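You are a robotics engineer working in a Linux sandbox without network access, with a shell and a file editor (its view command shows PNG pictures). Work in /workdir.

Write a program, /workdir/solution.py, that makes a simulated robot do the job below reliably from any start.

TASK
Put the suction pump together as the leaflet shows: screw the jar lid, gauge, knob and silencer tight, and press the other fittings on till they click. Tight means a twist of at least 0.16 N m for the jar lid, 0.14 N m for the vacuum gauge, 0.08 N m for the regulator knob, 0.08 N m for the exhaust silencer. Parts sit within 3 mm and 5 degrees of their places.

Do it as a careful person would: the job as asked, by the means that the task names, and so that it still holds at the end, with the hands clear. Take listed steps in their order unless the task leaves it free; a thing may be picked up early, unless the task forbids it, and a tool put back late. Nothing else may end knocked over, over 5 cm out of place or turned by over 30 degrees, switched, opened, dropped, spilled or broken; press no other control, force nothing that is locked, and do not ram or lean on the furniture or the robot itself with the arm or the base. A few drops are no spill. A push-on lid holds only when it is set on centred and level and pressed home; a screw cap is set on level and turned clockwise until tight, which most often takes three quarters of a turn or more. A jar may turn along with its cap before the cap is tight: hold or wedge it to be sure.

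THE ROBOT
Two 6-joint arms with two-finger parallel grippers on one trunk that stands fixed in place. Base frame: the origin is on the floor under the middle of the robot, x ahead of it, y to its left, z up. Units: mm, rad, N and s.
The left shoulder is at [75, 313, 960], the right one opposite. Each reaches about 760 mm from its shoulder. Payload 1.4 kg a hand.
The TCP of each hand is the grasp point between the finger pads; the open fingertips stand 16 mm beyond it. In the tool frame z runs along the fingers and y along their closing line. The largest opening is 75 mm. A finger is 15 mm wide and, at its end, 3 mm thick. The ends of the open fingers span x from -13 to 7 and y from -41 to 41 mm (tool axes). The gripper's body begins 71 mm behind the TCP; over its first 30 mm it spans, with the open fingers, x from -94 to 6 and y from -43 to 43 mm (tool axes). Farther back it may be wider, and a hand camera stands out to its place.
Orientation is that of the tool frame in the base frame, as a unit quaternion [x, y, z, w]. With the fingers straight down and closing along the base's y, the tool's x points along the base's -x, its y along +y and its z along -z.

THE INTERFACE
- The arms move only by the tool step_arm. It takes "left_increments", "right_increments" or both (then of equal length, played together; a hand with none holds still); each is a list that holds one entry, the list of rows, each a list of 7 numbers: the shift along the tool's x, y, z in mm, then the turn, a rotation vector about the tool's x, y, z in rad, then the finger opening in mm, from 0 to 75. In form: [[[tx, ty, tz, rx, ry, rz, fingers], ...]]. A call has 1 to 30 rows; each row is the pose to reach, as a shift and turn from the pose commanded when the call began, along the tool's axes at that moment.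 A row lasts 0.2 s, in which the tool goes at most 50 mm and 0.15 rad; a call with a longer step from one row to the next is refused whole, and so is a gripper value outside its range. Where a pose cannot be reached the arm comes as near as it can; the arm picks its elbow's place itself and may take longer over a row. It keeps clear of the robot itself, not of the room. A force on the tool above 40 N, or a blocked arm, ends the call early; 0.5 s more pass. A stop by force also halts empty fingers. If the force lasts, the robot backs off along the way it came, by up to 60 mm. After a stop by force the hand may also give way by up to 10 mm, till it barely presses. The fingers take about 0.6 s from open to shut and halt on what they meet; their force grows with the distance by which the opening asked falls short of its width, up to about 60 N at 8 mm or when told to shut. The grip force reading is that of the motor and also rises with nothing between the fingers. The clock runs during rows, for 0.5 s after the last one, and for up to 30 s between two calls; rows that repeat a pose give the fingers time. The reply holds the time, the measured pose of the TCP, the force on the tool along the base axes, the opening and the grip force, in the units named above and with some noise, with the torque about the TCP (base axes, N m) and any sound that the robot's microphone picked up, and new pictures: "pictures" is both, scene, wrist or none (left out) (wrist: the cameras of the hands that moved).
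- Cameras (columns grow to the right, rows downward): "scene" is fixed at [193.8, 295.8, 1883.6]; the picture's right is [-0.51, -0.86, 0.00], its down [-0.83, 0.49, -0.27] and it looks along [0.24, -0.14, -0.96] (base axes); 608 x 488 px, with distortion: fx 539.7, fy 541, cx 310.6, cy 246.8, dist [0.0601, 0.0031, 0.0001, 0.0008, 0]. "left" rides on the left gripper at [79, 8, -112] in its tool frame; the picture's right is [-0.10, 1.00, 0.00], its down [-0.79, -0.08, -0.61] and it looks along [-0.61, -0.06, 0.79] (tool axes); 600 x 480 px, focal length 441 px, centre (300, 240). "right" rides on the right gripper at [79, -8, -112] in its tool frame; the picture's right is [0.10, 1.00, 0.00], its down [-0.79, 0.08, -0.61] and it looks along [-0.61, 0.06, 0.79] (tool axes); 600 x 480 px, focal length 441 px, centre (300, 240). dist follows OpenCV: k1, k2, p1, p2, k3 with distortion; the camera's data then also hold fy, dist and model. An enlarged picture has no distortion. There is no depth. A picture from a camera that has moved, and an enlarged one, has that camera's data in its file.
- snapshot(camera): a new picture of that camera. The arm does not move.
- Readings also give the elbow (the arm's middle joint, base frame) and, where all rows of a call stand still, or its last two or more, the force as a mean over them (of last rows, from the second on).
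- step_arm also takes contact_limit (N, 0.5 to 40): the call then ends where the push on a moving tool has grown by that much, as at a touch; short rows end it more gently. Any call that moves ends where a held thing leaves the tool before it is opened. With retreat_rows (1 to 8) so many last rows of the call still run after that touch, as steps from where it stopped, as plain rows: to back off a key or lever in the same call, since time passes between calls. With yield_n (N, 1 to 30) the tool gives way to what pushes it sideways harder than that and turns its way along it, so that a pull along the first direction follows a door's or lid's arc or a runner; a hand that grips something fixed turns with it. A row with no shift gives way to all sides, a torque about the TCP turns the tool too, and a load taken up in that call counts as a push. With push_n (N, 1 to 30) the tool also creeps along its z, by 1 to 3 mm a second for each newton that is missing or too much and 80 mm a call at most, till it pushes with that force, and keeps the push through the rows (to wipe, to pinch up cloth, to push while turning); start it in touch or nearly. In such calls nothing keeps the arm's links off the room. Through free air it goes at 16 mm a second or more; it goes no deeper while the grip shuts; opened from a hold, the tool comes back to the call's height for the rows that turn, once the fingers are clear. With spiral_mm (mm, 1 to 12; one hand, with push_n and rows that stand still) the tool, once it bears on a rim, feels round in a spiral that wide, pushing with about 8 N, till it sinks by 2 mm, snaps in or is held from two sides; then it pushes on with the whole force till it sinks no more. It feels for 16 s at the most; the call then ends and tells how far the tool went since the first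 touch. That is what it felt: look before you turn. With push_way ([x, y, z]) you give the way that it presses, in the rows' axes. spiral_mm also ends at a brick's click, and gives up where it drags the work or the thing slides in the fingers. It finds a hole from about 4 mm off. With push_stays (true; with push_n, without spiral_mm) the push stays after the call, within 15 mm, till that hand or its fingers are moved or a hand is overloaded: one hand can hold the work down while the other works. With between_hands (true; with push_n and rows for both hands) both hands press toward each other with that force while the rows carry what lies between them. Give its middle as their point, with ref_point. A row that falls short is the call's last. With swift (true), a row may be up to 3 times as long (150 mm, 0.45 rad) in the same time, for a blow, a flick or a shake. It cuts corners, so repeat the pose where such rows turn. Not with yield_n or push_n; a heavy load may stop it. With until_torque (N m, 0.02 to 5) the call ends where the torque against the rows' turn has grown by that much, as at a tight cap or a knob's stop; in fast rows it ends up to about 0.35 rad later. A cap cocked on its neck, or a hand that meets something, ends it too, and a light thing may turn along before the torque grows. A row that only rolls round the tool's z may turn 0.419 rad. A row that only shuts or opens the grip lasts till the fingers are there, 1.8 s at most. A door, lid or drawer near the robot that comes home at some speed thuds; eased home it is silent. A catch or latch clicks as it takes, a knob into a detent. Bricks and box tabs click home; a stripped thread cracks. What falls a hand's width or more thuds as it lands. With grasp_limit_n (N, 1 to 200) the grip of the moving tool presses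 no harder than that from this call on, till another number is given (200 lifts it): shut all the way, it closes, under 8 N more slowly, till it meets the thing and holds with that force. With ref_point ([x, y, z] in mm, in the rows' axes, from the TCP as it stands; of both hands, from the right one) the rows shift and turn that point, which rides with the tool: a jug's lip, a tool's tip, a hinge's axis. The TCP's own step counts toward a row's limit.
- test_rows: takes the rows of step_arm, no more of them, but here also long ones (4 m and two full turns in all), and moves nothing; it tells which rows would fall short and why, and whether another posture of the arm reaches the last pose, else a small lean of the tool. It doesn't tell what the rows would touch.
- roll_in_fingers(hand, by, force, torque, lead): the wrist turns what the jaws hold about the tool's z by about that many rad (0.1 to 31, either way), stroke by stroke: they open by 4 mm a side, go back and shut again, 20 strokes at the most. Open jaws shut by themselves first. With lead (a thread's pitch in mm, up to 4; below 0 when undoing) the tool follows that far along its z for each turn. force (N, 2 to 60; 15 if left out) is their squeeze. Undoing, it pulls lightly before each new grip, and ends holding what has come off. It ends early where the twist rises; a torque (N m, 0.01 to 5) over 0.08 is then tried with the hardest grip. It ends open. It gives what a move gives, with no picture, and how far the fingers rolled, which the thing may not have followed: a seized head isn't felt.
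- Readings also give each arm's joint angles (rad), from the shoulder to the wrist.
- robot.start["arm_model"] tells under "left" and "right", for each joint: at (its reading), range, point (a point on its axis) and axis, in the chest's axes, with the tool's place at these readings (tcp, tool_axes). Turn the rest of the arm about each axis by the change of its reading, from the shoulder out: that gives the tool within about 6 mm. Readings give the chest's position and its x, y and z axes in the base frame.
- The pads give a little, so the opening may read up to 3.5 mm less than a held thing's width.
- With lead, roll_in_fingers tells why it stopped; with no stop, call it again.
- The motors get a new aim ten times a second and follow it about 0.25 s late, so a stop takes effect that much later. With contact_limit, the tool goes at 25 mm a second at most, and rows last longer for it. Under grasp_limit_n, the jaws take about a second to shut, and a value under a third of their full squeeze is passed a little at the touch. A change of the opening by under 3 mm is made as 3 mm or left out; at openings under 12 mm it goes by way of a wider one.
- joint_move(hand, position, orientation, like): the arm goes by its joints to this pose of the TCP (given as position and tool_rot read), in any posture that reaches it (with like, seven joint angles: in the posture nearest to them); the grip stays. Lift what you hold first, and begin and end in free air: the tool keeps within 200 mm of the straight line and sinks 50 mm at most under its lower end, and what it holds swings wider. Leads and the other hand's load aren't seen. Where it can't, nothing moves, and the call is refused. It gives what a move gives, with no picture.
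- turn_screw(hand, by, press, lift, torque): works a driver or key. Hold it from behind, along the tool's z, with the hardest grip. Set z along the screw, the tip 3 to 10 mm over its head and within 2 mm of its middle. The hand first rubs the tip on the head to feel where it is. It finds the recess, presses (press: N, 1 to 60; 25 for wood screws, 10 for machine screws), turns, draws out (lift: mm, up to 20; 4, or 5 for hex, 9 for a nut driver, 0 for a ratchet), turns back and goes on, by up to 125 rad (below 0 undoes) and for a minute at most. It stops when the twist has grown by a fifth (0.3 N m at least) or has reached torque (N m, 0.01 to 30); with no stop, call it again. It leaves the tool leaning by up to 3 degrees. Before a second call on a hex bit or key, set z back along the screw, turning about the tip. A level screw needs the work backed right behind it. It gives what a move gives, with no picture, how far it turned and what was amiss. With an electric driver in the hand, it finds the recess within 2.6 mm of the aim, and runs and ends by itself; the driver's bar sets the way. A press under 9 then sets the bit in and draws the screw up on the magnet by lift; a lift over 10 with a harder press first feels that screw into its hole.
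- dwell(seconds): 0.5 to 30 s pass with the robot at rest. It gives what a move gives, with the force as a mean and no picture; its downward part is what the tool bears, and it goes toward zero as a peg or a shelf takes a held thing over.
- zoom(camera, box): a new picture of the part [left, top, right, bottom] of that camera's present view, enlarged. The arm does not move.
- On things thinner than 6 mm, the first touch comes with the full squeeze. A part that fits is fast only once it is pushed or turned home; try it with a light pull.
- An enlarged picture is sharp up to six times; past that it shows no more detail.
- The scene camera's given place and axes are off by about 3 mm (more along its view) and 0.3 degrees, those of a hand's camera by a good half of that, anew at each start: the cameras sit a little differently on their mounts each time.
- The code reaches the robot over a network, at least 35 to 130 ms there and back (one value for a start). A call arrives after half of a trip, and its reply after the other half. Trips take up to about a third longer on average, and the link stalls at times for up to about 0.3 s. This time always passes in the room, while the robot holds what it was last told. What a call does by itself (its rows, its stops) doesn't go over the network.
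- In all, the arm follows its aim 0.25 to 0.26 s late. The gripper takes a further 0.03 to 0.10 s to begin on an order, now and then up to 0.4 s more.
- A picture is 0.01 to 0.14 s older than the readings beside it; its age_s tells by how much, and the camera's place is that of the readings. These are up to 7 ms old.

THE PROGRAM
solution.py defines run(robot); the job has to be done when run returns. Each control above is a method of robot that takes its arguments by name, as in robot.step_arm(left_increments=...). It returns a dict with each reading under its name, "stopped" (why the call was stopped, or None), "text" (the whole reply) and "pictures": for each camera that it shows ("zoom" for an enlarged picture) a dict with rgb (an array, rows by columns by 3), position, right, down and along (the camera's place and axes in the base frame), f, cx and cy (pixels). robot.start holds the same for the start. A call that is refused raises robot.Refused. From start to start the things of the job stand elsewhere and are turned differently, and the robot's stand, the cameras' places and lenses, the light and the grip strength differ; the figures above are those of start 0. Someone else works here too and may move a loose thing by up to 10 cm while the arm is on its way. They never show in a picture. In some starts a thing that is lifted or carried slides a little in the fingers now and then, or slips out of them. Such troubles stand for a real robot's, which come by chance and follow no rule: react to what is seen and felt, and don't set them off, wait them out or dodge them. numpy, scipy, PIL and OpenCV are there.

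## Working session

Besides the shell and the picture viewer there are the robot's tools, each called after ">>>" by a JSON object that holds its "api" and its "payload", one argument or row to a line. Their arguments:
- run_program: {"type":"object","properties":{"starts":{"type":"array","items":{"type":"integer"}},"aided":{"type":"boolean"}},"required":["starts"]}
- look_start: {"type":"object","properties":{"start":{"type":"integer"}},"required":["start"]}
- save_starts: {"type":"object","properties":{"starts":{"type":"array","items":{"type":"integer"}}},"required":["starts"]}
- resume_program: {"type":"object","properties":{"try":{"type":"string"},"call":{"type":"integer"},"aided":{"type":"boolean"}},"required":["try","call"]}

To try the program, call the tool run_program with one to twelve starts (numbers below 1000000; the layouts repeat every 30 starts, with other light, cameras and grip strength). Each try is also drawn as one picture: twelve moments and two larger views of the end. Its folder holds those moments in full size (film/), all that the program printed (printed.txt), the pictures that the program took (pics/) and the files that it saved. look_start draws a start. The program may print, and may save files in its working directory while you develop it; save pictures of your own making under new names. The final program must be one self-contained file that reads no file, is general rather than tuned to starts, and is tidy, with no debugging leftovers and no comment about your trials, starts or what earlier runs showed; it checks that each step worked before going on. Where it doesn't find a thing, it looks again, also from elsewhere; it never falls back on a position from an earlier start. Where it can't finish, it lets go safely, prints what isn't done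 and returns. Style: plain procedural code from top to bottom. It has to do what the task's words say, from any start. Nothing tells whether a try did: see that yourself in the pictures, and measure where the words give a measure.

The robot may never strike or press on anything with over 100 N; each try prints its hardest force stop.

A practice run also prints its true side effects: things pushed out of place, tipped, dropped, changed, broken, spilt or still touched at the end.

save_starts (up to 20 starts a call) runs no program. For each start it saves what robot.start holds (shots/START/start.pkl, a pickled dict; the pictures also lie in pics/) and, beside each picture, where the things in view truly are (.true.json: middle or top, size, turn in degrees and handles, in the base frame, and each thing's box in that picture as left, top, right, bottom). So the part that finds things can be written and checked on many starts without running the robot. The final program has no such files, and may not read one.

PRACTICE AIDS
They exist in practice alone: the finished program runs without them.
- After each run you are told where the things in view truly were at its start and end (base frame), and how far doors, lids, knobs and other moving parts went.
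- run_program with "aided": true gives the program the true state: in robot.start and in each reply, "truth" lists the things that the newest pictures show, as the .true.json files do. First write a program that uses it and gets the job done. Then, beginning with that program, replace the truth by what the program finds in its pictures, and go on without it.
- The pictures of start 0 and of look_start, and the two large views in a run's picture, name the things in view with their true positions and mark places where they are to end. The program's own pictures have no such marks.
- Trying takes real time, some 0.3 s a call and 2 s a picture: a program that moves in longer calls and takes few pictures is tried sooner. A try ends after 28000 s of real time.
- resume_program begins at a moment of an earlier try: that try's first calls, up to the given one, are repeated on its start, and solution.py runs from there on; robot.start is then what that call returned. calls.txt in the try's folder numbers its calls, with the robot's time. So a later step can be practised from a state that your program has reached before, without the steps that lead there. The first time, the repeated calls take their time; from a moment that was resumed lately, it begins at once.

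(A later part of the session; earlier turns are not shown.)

```bash
cd /workdir && wc -l src/*.py dev/*.py && cat src/a_geom.py
```

```text
   164 src/a_geom.py
    23 src/b2_colours.py
   216 src/b_shapes.py
   460 src/c_vision.py
   290 src/d_motion.py
   161 src/e_survey.py
   243 src/f_plan.py
   142 src/g_hands.py
    77 dev/base0.py
    13 dev/cal1.py
    47 dev/cal2.py
    26 dev/col.py
    61 dev/dims.py
    29 dev/dims2.py
    12 dev/find1.py
    13 dev/find2.py
    29 dev/fit1.py
    18 dev/fit2.py
    34 dev/fit3.py
     8 dev/g1.py
    92 dev/h.py
    12 dev/lf.py
     9 dev/lk.py
    23 dev/lm.py
    15 dev/m1.py
   148 dev/mesh0.py
     8 dev/mv.py
     9 dev/pl.py
    24 dev/pl2.py
    32 dev/rect.py
    11 dev/sv.py
     6 dev/t1.py
    11 dev/t2.py
    10 dev/t3.py
    48 dev/wrap.py
    19 dev/zooms.py
    10 dev/zshow.py
  2553 total
"""Assembles the suction pump with two arms, guided by models fitted to the pictures.

Poses are 4 x 4 matrices in the base frame; lengths are in mm and angles in rad.
"""
from itertools import combinations

import cv2
import numpy as np
from scipy.optimize import minimize
from scipy.spatial.transform import Rotation

# ---------------------------------------------------------------- poses and arm kinematics

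HANDS = ("left", "right")
SIDE = {"left": 1, "right": -1}
OTHER = {"left": "right", "right": "left"}
JOINT_LOW = np.array([-2.583, -1.536, 0.035, -1.536, 0.035, -2.059])
JOINT_HIGH = np.array([3.019, 2.059, 3.054, 1.536, 3.107, 2.059])
WRIST_TO_TCP = np.array([44.0, 0.0, 166.3])
PAD = np.array([-1.5, 0, 8])
FLANGE = np.array([[0.0, 0, 1], [0, 1, 0], [-1, 0, 0]])
DOWN = np.diag([-1.0, 1, -1])
UP = np.array([0.0, 0, 1])


def rot_axis(k, angle):
    """The turn about the k-th axis, for one angle or an array of them."""
    i, j = (k + 1) % 3, (k + 2) % 3
    R = np.zeros(np.shape(angle) + (3, 3))
    R[..., k, k] = 1
    R[..., i, i] = R[..., j, j] = np.cos(angle)
    R[..., j, i] = np.sin(angle)
    R[..., i, j] = -R[..., j, i]
    return R


def rot_x(angle):
    return rot_axis(0, angle)


def rot_y(angle):
    return rot_axis(1, angle)


def rot_z(angle):
    return rot_axis(2, angle)


def rot_about(vector):
    return cv2.Rodrigues(np.array(vector, float))[0]


def rot_vector(R):
    return Rotation.from_matrix(R).as_rotvec()


def swing(a, b):
    """The shortest turn from one direction to another."""
    return rot_about(unit(np.cross(a, b)) * np.arctan2(length(np.cross(a, b)), a @ b))


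def pose(R=None, p=(0, 0, 0)):
    R = np.eye(3) if R is None else R
    T = np.zeros(np.broadcast_shapes(R.shape[:-2], np.shape(p)[:-1]) + (4, 4))
    T[..., :3, :3], T[..., :3, 3], T[..., 3, 3] = R, p, 1
    return T


def inverse(T):
    return np.linalg.inv(T)


def apply(T, points):
    """Points carried by one pose, or by each of a stack of poses."""
    if T.ndim > 2:
        return points @ np.swapaxes(T[..., :3, :3], -1, -2) + T[..., None, :3, 3]
    return np.asarray(points, float) @ T[:3, :3].T + T[:3, 3]


def shifted(T, shift):
    return pose(T[..., :3, :3], T[..., :3, 3] + shift)


def nudged(T, step):
    """T shifted by step[:3] and turned about its own origin by step[3:], in base axes."""
    return pose(rot_about(step[3:]) @ T[:3, :3], T[:3, 3] + step[:3])


def difference(A, B):
    """The step that nudges B to A."""
    return np.r_[A[:3, 3] - B[:3, 3], rot_vector(A[:3, :3] @ B[:3, :3].T)]


def unit(v):
    v = np.asarray(v, float)
    return v / (np.linalg.norm(v, axis=-1, keepdims=True) + 1e-12)


def length(v):
    return float(np.linalg.norm(v))


def heading(T):
    return np.arctan2(T[1, 0], T[0, 0])


def tilt(T):
    return np.arccos(np.clip(T[2, 2], -1, 1))


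def wrapped(a, period=2 * np.pi):
    return (a + period / 2) % period - period / 2


def shoulder(hand):
    return np.array([60.0, 300.0 * SIDE[hand], 960.0])


def chain(hand, q):
    """The tool's pose, and a point on and the direction of each joint's axis."""
    s = SIDE[hand]
    R1 = rot_z(-s * q[..., 0])
    R2 = R1 @ rot_y(q[..., 1])
    R3 = R2 @ rot_y(q[..., 2] - np.pi / 2)
    R4 = R3 @ rot_y(q[..., 3])
    R5 = R4 @ rot_z(s * (q[..., 4] - np.pi / 2))
    R6 = R5 @ rot_x(-s * q[..., 5]) @ FLANGE
    links = [0 * R1[..., 0], 20 * R1[..., 0], 264 * R2[..., 2], R3 @ (245, 0, 60), 74 * R4[..., 0], 0 * R1[..., 0]]
    points = shoulder(hand) + np.cumsum(np.stack(links, -2), -2)
    axes = np.stack([-s * R1[..., 2], R1[..., 1], R1[..., 1], R1[..., 1], s * R4[..., 2], -s * R5[..., 0]], -2)
    return pose(R6, points[..., 5, :] + R6 @ WRIST_TO_TCP), points, axes


def forward(hand, q):
    return chain(hand, q)[0]


def jacobian(hand, q, point=(0, 0, 0)):
    """How each joint shifts a point of the tool, and turns the tool."""
    T, hinges, axes = chain(hand, q)
    return np.swapaxes(np.concatenate([np.cross(axes, apply(T, np.array([point])) - hinges), axes], -1), -1, -2)


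def joints_for(hand, T):
    """Joint angles for one tool pose or a stack of them; NaN where the arm is too short."""
    s = SIDE[hand]
    R = T[..., :3, :3]
    w = T[..., :3, 3] - R @ WRIST_TO_TCP - shoulder(hand)
    bearing = np.arctan2(w[..., 1], w[..., 0])
    M = R @ FLANGE.T
    c, n = np.cos(bearing)[..., None], np.sin(bearing)[..., None]
    ahead, across = c * M[..., 0, :] + n * M[..., 1, :], c * M[..., 1, :] - n * M[..., 0, :]
    pitch = np.arctan2(-M[..., 2, 0], ahead[..., 0])
    r = np.hypot(w[..., 0], w[..., 1]) - 20 - 74 * np.cos(pitch)
    z = w[..., 2] + 74 * np.sin(pitch)
    upper, fore = 264, np.hypot(245, 60)
    cosine = (r * r + z * z - upper ** 2 - fore ** 2) / (2 * upper * fore)
    bend = np.arccos(np.where(np.abs(cosine) < 1, cosine, np.nan))
    q2 = np.arctan2(r, z) - np.arctan2(fore * np.sin(bend), upper + fore * np.cos(bend))
    q3 = bend + np.arctan2(60, 245)
    q5 = np.pi / 2 + s * np.arcsin(np.clip(across[..., 0], -1, 1))
    q6 = s * np.arctan2(across[..., 2], across[..., 1])
    return np.stack([-s * bearing, q2, q3, pitch - q2 - q3 + np.pi / 2, q5, q6], -1)
```

```bash
cd /workdir && cat src/b_shapes.py && head -c 1500 src/b2_colours.py
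```

```text
# ---------------------------------------------------------------- shapes of the things

TABLE_Z = 740.0
(BARE, TEAL, CREAM, DARK, BLUE, BRASS, WHITE, GREY, GLASS, RED, ORANGE, YELLOW, GREEN, PURPLE, SKY, BRONZE, STEEL,
 BLACK, CASE) = range(19)


def loft(rings, colours):
    """A skin of quads over successive rings of points, with one colour or one for each band."""
    rings = np.array(rings, float)
    count, n = rings.shape[:2]
    beside = np.roll(rings, -1, 1)
    quads = np.stack([rings[:-1], beside[:-1], beside[1:], rings[1:]], 2).reshape(-1, 4, 3)
    normals = unit(np.cross(quads[:, 2] - quads[:, 0], quads[:, 3] - quads[:, 1]))
    colour = np.repeat(np.broadcast_to(colours, count - 1), n)
    index = np.arange(len(quads)).reshape(count - 1, n)
    faces = np.vstack([np.c_[index[1:].ravel(), index[:-1].ravel()], np.c_[np.roll(index, 1, 1).ravel(), index.ravel()]])
    sharp = ((normals[faces[:, 0]] * normals[faces[:, 1]]).sum(1) < 0.88) | (colour[faces[:, 0]] != colour[faces[:, 1]])
    return {"quads": quads, "normals": normals, "colour": colour, "faces": faces, "sharp": sharp,
            "a": np.vstack([rings[1:-1].reshape(-1, 3), rings[:-1].reshape(-1, 3)]),
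            "b": np.vstack([beside[1:-1].reshape(-1, 3), rings[1:].reshape(-1, 3)])}


def circle(radius, n):
    t = np.arange(n) * 2 * np.pi / n
    return (1 + (np.pi / n) ** 2 / 3) * radius * np.c_[np.cos(t), np.sin(t), np.zeros(n)]


def lathe(profile, colours, at=(0, 0, 0), turn=None):
    """A round body from (radius, height) pairs, listed upward along its outside."""
    n = 32 if max(r for r, _ in profile) > 11 else 20
    return loft([apply(pose(turn, at), circle(r, n) + (0, 0, z)) for r, z in profile], colours)


def slab(half_x, half_y, corner, profile, colours, at=(0, 0, 0), turn=None):
    """A box with rounded corners from (inset, height) pairs; an inset of None closes a face."""
    n = 6 if corner else 1
    t = (np.arange(4)[:, None] * np.pi / 2 + np.linspace(0, np.pi / 2, n)).ravel()
    signs = np.repeat([[1, 1], [-1, 1], [-1, -1], [1, -1]], n, 0)
    rings = []
    for inset, z in profile:
        xy = np.zeros((4 * n, 2))
        if inset is not None:
            r = max(corner - inset, 0) if corner else 0
            xy = signs * (half_x - inset - r, half_y - inset - r) + r * np.c_[np.cos(t), np.sin(t)]
        rings.append(apply(pose(turn, at), np.c_[xy, np.full(4 * n, z)]))
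    return loft(rings, colours)


def socket(outer, mouth, bore, height, colour, at):
    return lathe([(bore, 0), (outer, 0), (outer, height), (mouth, height), (bore, height - mouth + bore - 0.1),
                  (bore, 0), (outer, 0)], colour, at)


def peg(radius, height, colour, at):
    return lathe([(0, 0), (radius, 0), (radius, height - 1.8), (radius - 1.3, height), (0, height)], colour, at)


def drum(radius, low, high, x=0, y=0):
    """An upright cylinder for clearance tests: middle, half sizes and corner radius."""
    return (x, y, (low + high) / 2, radius, radius, (high - low) / 2, radius)


def block(half_x, half_y, low, high, x=0, y=0, corner=0):
    return (x, y, (low + high) / 2, half_x, half_y, (high - low) / 2, corner)


def shape(lofts, bulk):
    """The lofts are what cameras see of a thing, the bulk is what hands keep clear of."""
    starts = np.cumsum([0] + [len(piece["quads"]) for piece in lofts])
    whole = {key: np.concatenate([piece[key] for piece in lofts]) for key in lofts[0]}
    whole["faces"] = np.concatenate([piece["faces"] + start for piece, start in zip(lofts, starts)])
    corners = np.unique(whole["quads"].reshape(-1, 3).round(2), axis=0)
    middle = (corners.min(0) + corners.max(0)) / 2
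    whole.update(groups=list(zip(starts[:-1], starts[1:])), bulk=np.array(bulk, float), corners=corners, middle=middle,
                 radius=np.linalg.norm(corners - middle, axis=1).max())
    return whole


BASE, DECK = 20.3, 103.8
POCKET, HOLSTER_SOCKET, FILTER_PORT = (-87.8, 0.0, BASE), (-111.8, 54.0, BASE), (-4.8, 0.0, DECK)
KNOB_STUD, GAUGE_STUD, SILENCER_STUD = (38.1, -50.0, DECK), (102.0, -42.0, DECK), (108.0, 24.0, DECK)
HANDLE_SOCKETS = ((3.2, 59.9, DECK), (87.1, 59.9, DECK))


def pump_shape():
    lofts = [slab(134.8, 74.8, 13, [(None, 4.5), (0, 4.5), (0, 18), (2, BASE), (None, BASE)], DARK),
             slab(86.4, 74, 13, [(None, BASE), (0, BASE), (0, DECK - 4), (3.3, DECK), (None, DECK)], CREAM, (47.5, 0, 0)),
             slab(32.3, 32.3, 0, [(3.9, 0), (0, 0), (0, 34.7), (1, 34.7), (3.9, 31.7), (3.9, 0), (0, 0)], DARK, POCKET),
             socket(15.8, 14.8, 12.2, 24.7, DARK, HOLSTER_SOCKET), socket(10.7, 8.6, 6.2, 12.2, BLUE, FILTER_PORT),
             peg(3.9, 11.4, BRASS, KNOB_STUD), peg(6.1, 11.4, BRASS, GAUGE_STUD), peg(5, 11.4, BRASS, SILENCER_STUD)]
    lofts += [socket(9.2, 8.4, 5.8, 15.1, DARK, at) for at in HANDLE_SOCKETS]
    bulk = [block(135, 75, 0, 21, corner=13), block(86.5, 74, 0, DECK, 47.6, 0, 13), block(32.3, 32.3, 0, 55, *POCKET[:2]),
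            drum(16, 0, 45, *HOLSTER_SOCKET[:2]), drum(10.7, 90, 116, *FILTER_PORT[:2]), drum(4, 90, 114.5, *KNOB_STUD[:2]),
            drum(6, 90, 114.5, *GAUGE_STUD[:2]), drum(5, 90, 114.5, *SILENCER_STUD[:2])]
    return shape(lofts, bulk + [drum(9.2, 90, 119, *at[:2]) for at in HANDLE_SOCKETS])


def tray_shape(sockets, pegs):
    lofts = [slab(130, 150, 12.8, [(None, 0), (0.2, 0), (0, 11.7), (3.7, 11.7), (4, 6), (4.5, 5), (5.5, 4.3), (7, 4), (None, 4)],
                  TEAL)]
    lofts += [socket(r, r - 2.4, r - 2.8, h, TEAL, (x, y, 4)) for x, y, r, h in sockets]
    lofts += [peg(r, h, TEAL, (x, y, 4)) for x, y, r, h in pegs]
    bulk = [block(130, 150, -20, 4, corner=12)] + [drum(r, 0, 4 + h, x, y) for x, y, r, h in sockets + pegs]
    bulk += [block(2, 150, 0, 12, s * 128, 0) for s in (-1, 1)] + [block(130, 2, 0, 12, 0, s * 148) for s in (-1, 1)]
    return shape(lofts, bulk)


def pipe_shape(bend=9.5, tube=5.9):
    stations = [(0, -41.5, 20)]
    for side, angles in ((-1, np.linspace(0, np.pi / 2, 6)), (1, np.linspace(np.pi / 2, np.pi, 6))):
        stations += [(a, side * (41.5 - bend) - bend * np.cos(a), 47.2 - tube - bend + bend * np.sin(a)) for a in angles]
    stations.append((np.pi, 41.5, 20))
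    lofts = [loft([apply(pose(rot_y(a), (x, 0, z)), circle(tube, 16)) for a, x, z in stations], SKY)]
    for x, r, bore, colour in ((-41.5, 7.7, 4.2, BLUE), (41.5, 9, 5.7, WHITE)):
        lofts.append(lathe([(0, 14), (bore, 14), (bore, 2.5), (r - 1, 0), (r, 0), (r, 17), (tube + 0.3, 20), (0, 20)],
                           colour, (x, 0, 0)))
    return shape(lofts, [block(45, 6, 36, 48, corner=6), drum(7.7, 0, 19, -41.5), drum(9.2, 0, 19, 41.5),
                         drum(6, 0, 41, -41.5), drum(6, 0, 41, 41.5)])


def handle_shape():
    lofts = [slab(50.9, 8.7, 3, [(None, 51), (3, 51), (0.9, 51.9), (0, 54), (0, 62), (0.9, 64.1), (3, 65), (None, 65)], DARK)]
    lofts += [lathe([(0, 0), (4.3, 0), (5.4, 1.8), (5.4, 15.7), (7.9, 15.7), (7.9, 51)], DARK, (x, 0, 0)) for x in (-42, 42)]
    bulk = [block(51, 9, 51, 65, corner=3)] + [drum(r, low, 55, x) for x in (-42, 42) for r, low in ((5.5, 0), (8, 15))]
    return shape(lofts, bulk)


SHAPES = {
    "pump": pump_shape(),
    "jar tray": tray_shape([(85, 90, 16, 20), (85, -5, 8, 4)], [(0, -5, 19, 10), (0, -5, 12, 18)]),
    "fittings tray": tray_shape([(-87, 100, 9.5, 15.5), (-3, 100, 9.5, 15.5), (85, 100, 7.3, 39.5), (-85, 5, 10.4, 14)],
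                                [(-70.3, -100, 3.2, 14), (12.9, -100, 4.3, 14)]),
    "leaflet": shape([slab(210, 2, 0, [(None, 0), (0, 0), (0, 318), (None, 318)], WHITE, (0, -94, 2), rot_x(-0.61))],
                     [block(210, 97 - 0.35 * z, z, z + 53, 0, 0.35 * z) for z in range(0, 265, 53)]),
    "jar": shape([slab(28, 28, 0, [(None, 0), (0, 0), (0, 84), (None, 84)], GLASS),
                  lathe([(20.5, 84), (24, 84), (24, 99.3), (22, 99.3), (20.5, 98), (20.5, 84)], GLASS)],
                 [block(28, 28, 0, 84), drum(24, 70, 100)]),
    "cage": shape([lathe([(0, 0), (11, 0), (12, 1.5), (12, 30), (17, 30), (19.5, 33), (19.5, 36), (24, 36), (24, 38), (12, 38),
                          (11.9, 48), (10.5, 48), (9, 45), (9, 3), (0, 3)], WHITE)],
                  [drum(12, 0, 48), drum(19.5, 30, 38), drum(24, 36, 38)]),
    "ball": shape([lathe([(7.9 * np.sin(a), 8 - 7.9 * np.cos(a)) for a in np.linspace(0, np.pi, 13)], RED)], [drum(8, 1, 15)]),
    "gasket": shape([lathe([(14, 0), (23.8, 0), (23.8, 5), (14, 5), (14, 0), (23.8, 0)], ORANGE)], [drum(24, 0, 5)]),
    "lid": shape([lathe([(0, 22), (24.5, 22), (24.5, 2.5), (27, 0), (29, 0), (29, 24), (27.4, 26.3), (0, 26.3)], BLUE),
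                  peg(4, 13.3, WHITE, (0, 0, 26.3)), peg(4, 13.3, WHITE, (0, -20.3, 26.3))],
                 [drum(29, 0, 26), drum(4, 20, 40), drum(4, 20, 40, 0, -20)]),
    "silencer": shape([lathe([(0, 11), (5.2, 11), (5.2, 2.5), (8, 0), (10.5, 0), (10.5, 11.7), (11, 11.7), (12.5, 13.5), (12.5, 36),
                              (9.6, 40), (0, 40)], [STEEL] * 5 + [BRONZE] * 5)], [drum(10.5, 0, 20), drum(12.5, 13, 40)]),
    "knob": shape([lathe([(0, 11), (4.2, 11), (4.2, 2.5), (7, 0), (9.7, 0), (9.7, 12), (12, 12), (14, 14), (14, 25.2), (12, 28),
                          (0, 28)], GREEN)], [drum(10, 0, 20), drum(14, 12, 28)]),
    "gauge": shape([lathe([(0, 11), (6.3, 11), (6.3, 2.5), (9, 0), (11.4, 0), (11.4, 12), (19, 12), (21.8, 14.5), (21.8, 28.6),
                           (20.7, 30), (19.6, 30), (0, 30)], [BRASS] * 5 + [CASE] * 5 + [WHITE])],
                   [drum(11.4, 0, 20), drum(22, 13, 30)]),
    "elbow": shape([lathe([(0, 14), (4.2, 14), (4.2, 2.5), (6.3, 0), (7, 0), (7, 23.5), (5.3, 26), (0, 26)], YELLOW),
                    lathe([(4.5, 4), (4.5, 12), (3, 20), (0, 20)], YELLOW, (0, 0, 19), rot_x(np.pi / 2))],
                   [drum(7, 0, 26), block(4.5, 10, 14.5, 23.5, 0, -10)]),
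    "filter": shape([lathe([(0, 0), (4.7, 0), (5.9, 1.8), (5.9, 12), (22, 16.5), (22, 19.5), (22, 23.7), (22, 26.5), (7, 32),
                            (5.4, 32), (5.4, 44), (4.2, 46), (0, 46)], [WHITE] * 5 + [GREEN] + [WHITE] * 6)],
                    [drum(5.9, 0, 46), drum(14, 14, 29.5), drum(22, 16.5, 26.5)]),
    "holster": shape([lathe([(0, 0), (10.5, 0), (11.8, 1.5), (11.8, 85), (11, 85), (8.5, 82.5), (8.5, 4), (0, 4)], GREY)],
                     [drum(12, 0, 85)]),
    "pipe": pipe_shape(),
    "wand": shape([lathe([(0, 0), (2.5, 0), (3.3, 2), (3.3, 62), (7.4, 72), (7.4, 120), (3.9, 124), (2.8, 138), (0, 138)], PURPLE)],
                  [drum(3.5, 0, 138), drum(7.5, 67, 122)]),
    "handle": handle_shape(),
}
TRAYS = ("jar tray", "fittings tray")
LANDMARKS = ("pump",) + TRAYS
PARTS = ("jar", "cage", "ball", "gasket", "lid", "silencer", "knob", "gauge", "elbow", "filter", "holster", "pipe", "wand",
         "handle")


def kind(colour, fold, proof, leans=()):
    """A thing's main colour, its symmetry about its axis (0 if round), how much outline proves it, and how it may lie."""
    rests = [np.eye(3)] + [rot_about(np.radians((*lean, 0))) for lean in leans]
    return {"colour": colour, "period": 2 * np.pi / fold if fold else 0, "rests": rests, "proof": proof}


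KINDS = {
    "pump": kind(CREAM, 1, 0.4),
    "jar tray": kind(TEAL, 2, 0.2),
    "fittings tray": kind(TEAL, 2, 0.2),
    "jar": kind(GLASS, 4, 0.3, ((90, 0),)),
    "cage": kind(WHITE, 0, 0.36, ((71, 0), (132, 0), (180, 0))),
    "ball": kind(RED, 0, 0.25),
    "gasket": kind(ORANGE, 0, 0.25),
    "lid": kind(BLUE, 1, 0.3, ((90, 0), (-152, 0))),
    "silencer": kind(BRONZE, 0, 0.25, ((90, 0), (180, 0))),
    "knob": kind(GREEN, 0, 0.3, ((90, 0), (180, 0))),
    "gauge": kind(WHITE, 0, 0.28, ((90, 0),)),
    "elbow": kind(YELLOW, 1, 0.3, ((0, 90), (0, -90))),
    "filter": kind(WHITE, 0, 0.27, ((45, 0), (132, 0))),
    "holster": kind(GREY, 0, 0.36, ((90, 0),)),
    "pipe": kind(SKY, 1, 0.32, ((96, 0), (-96, 0))),
    "wand": kind(PURPLE, 0, 0.3, ((90, 0),)),
    "handle": kind(DARK, 2, 0.32, ((88, 0), (180, 0))),
}

# Sections of a finger from root to tip: place along the tool's z, front and back along its x, inner and outer face.
FINGER = ((-61, 7.4, -100, 3, 24), (-49, 7.4, -100, 3, 21.5), (-39, 7.4, -68, 2.5, 16.6), (-17.3, 7.9, -35, 0.7, 6.85),
          (11.7, 6.7, -9, -0.1, 1.95), (14.0, 6.7, -4.5, -0.1, 0.9))
CAMERA_MOUNT = {hand: pose(rot_z(SIDE[hand] * 0.0975) @ rot_y(-0.6585) @ rot_z(np.pi / 2), (78, SIDE[hand] * 7.6, -112))
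                for hand in HANDS}


def hand_shape(opening):
    lofts = [slab(52, 80, 0, [(None, -88), (0, -88), (0, -71), (None, -71)], BLACK, (-44, 0, 0))]
    for s in (-1, 1):
        rings = []
        for z, front, back, inner, outer in FINGER:
            low, high = sorted((s * (opening / 2 + inner), s * (opening / 2 + outer)))
            rings.append([(front, high, z), (back, high, z), (back, low, z), (front, low, z)])
        lofts.append(loft([[np.mean(rings[0], 0)] * 4] + rings + [[np.mean(rings[-1], 0)] * 4], BLACK))
        lofts.append(slab(26, 32, 0, [(None, -72), (0, -72), (0, -62), (None, -62)], BLACK, (-44 + s * 25, s * (opening / 2 - 6), 0)))
    return shape(lofts, [])

# For each colour class, in logarithms: red over green, blue over green and brightness, then the spreads of these.
COLOURS = np.array([
    (-0.005, 0.000, 4.45, 0.008, 0.007, 0.28),  # bare
    (-0.310, 0.040, 4.15, 0.050, 0.012, 0.30),  # teal
    (0.030, -0.052, 4.50, 0.015, 0.014, 0.35),  # cream
    (-0.020, 0.030, 3.45, 0.025, 0.025, 0.30),  # dark
    (-0.390, 0.420, 3.85, 0.125, 0.075, 0.40),  # blue
    (0.240, -0.750, 4.05, 0.040, 0.170, 0.40),  # brass
    (0.023, 0.006, 4.65, 0.010, 0.008, 0.38),  # white
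    (-0.055, 0.050, 4.00, 0.025, 0.011, 0.28),  # grey
    (-0.070, 0.058, 4.38, 0.035, 0.011, 0.17),  # glass
    (0.920, -0.080, 3.90, 0.160, 0.040, 0.30),  # red
    (0.570, -0.510, 4.10, 0.080, 0.080, 0.28),  # orange
    (0.170, -0.850, 4.13, 0.050, 0.220, 0.40),  # yellow
    (-0.570, -0.360, 3.80, 0.110, 0.075, 0.36),  # green
    (0.130, 0.400, 4.05, 0.065, 0.060, 0.28),  # purple
    (-0.180, 0.110, 4.42, 0.030, 0.018, 0.32),  # sky
    (0.300, -0.700, 4.00, 0.060, 0.170, 0.35),  # bronze
    (-0.020, 0.020, 4.30, 0.050, 0.030, 0.50),  # steel
    (-0.010, 0.010, 3.40, 0.025, 0.020, 0.27),  # black
    (-0.120, 0.025, 3.65, 0.080, 0.022, 0.35),  # case
])
```

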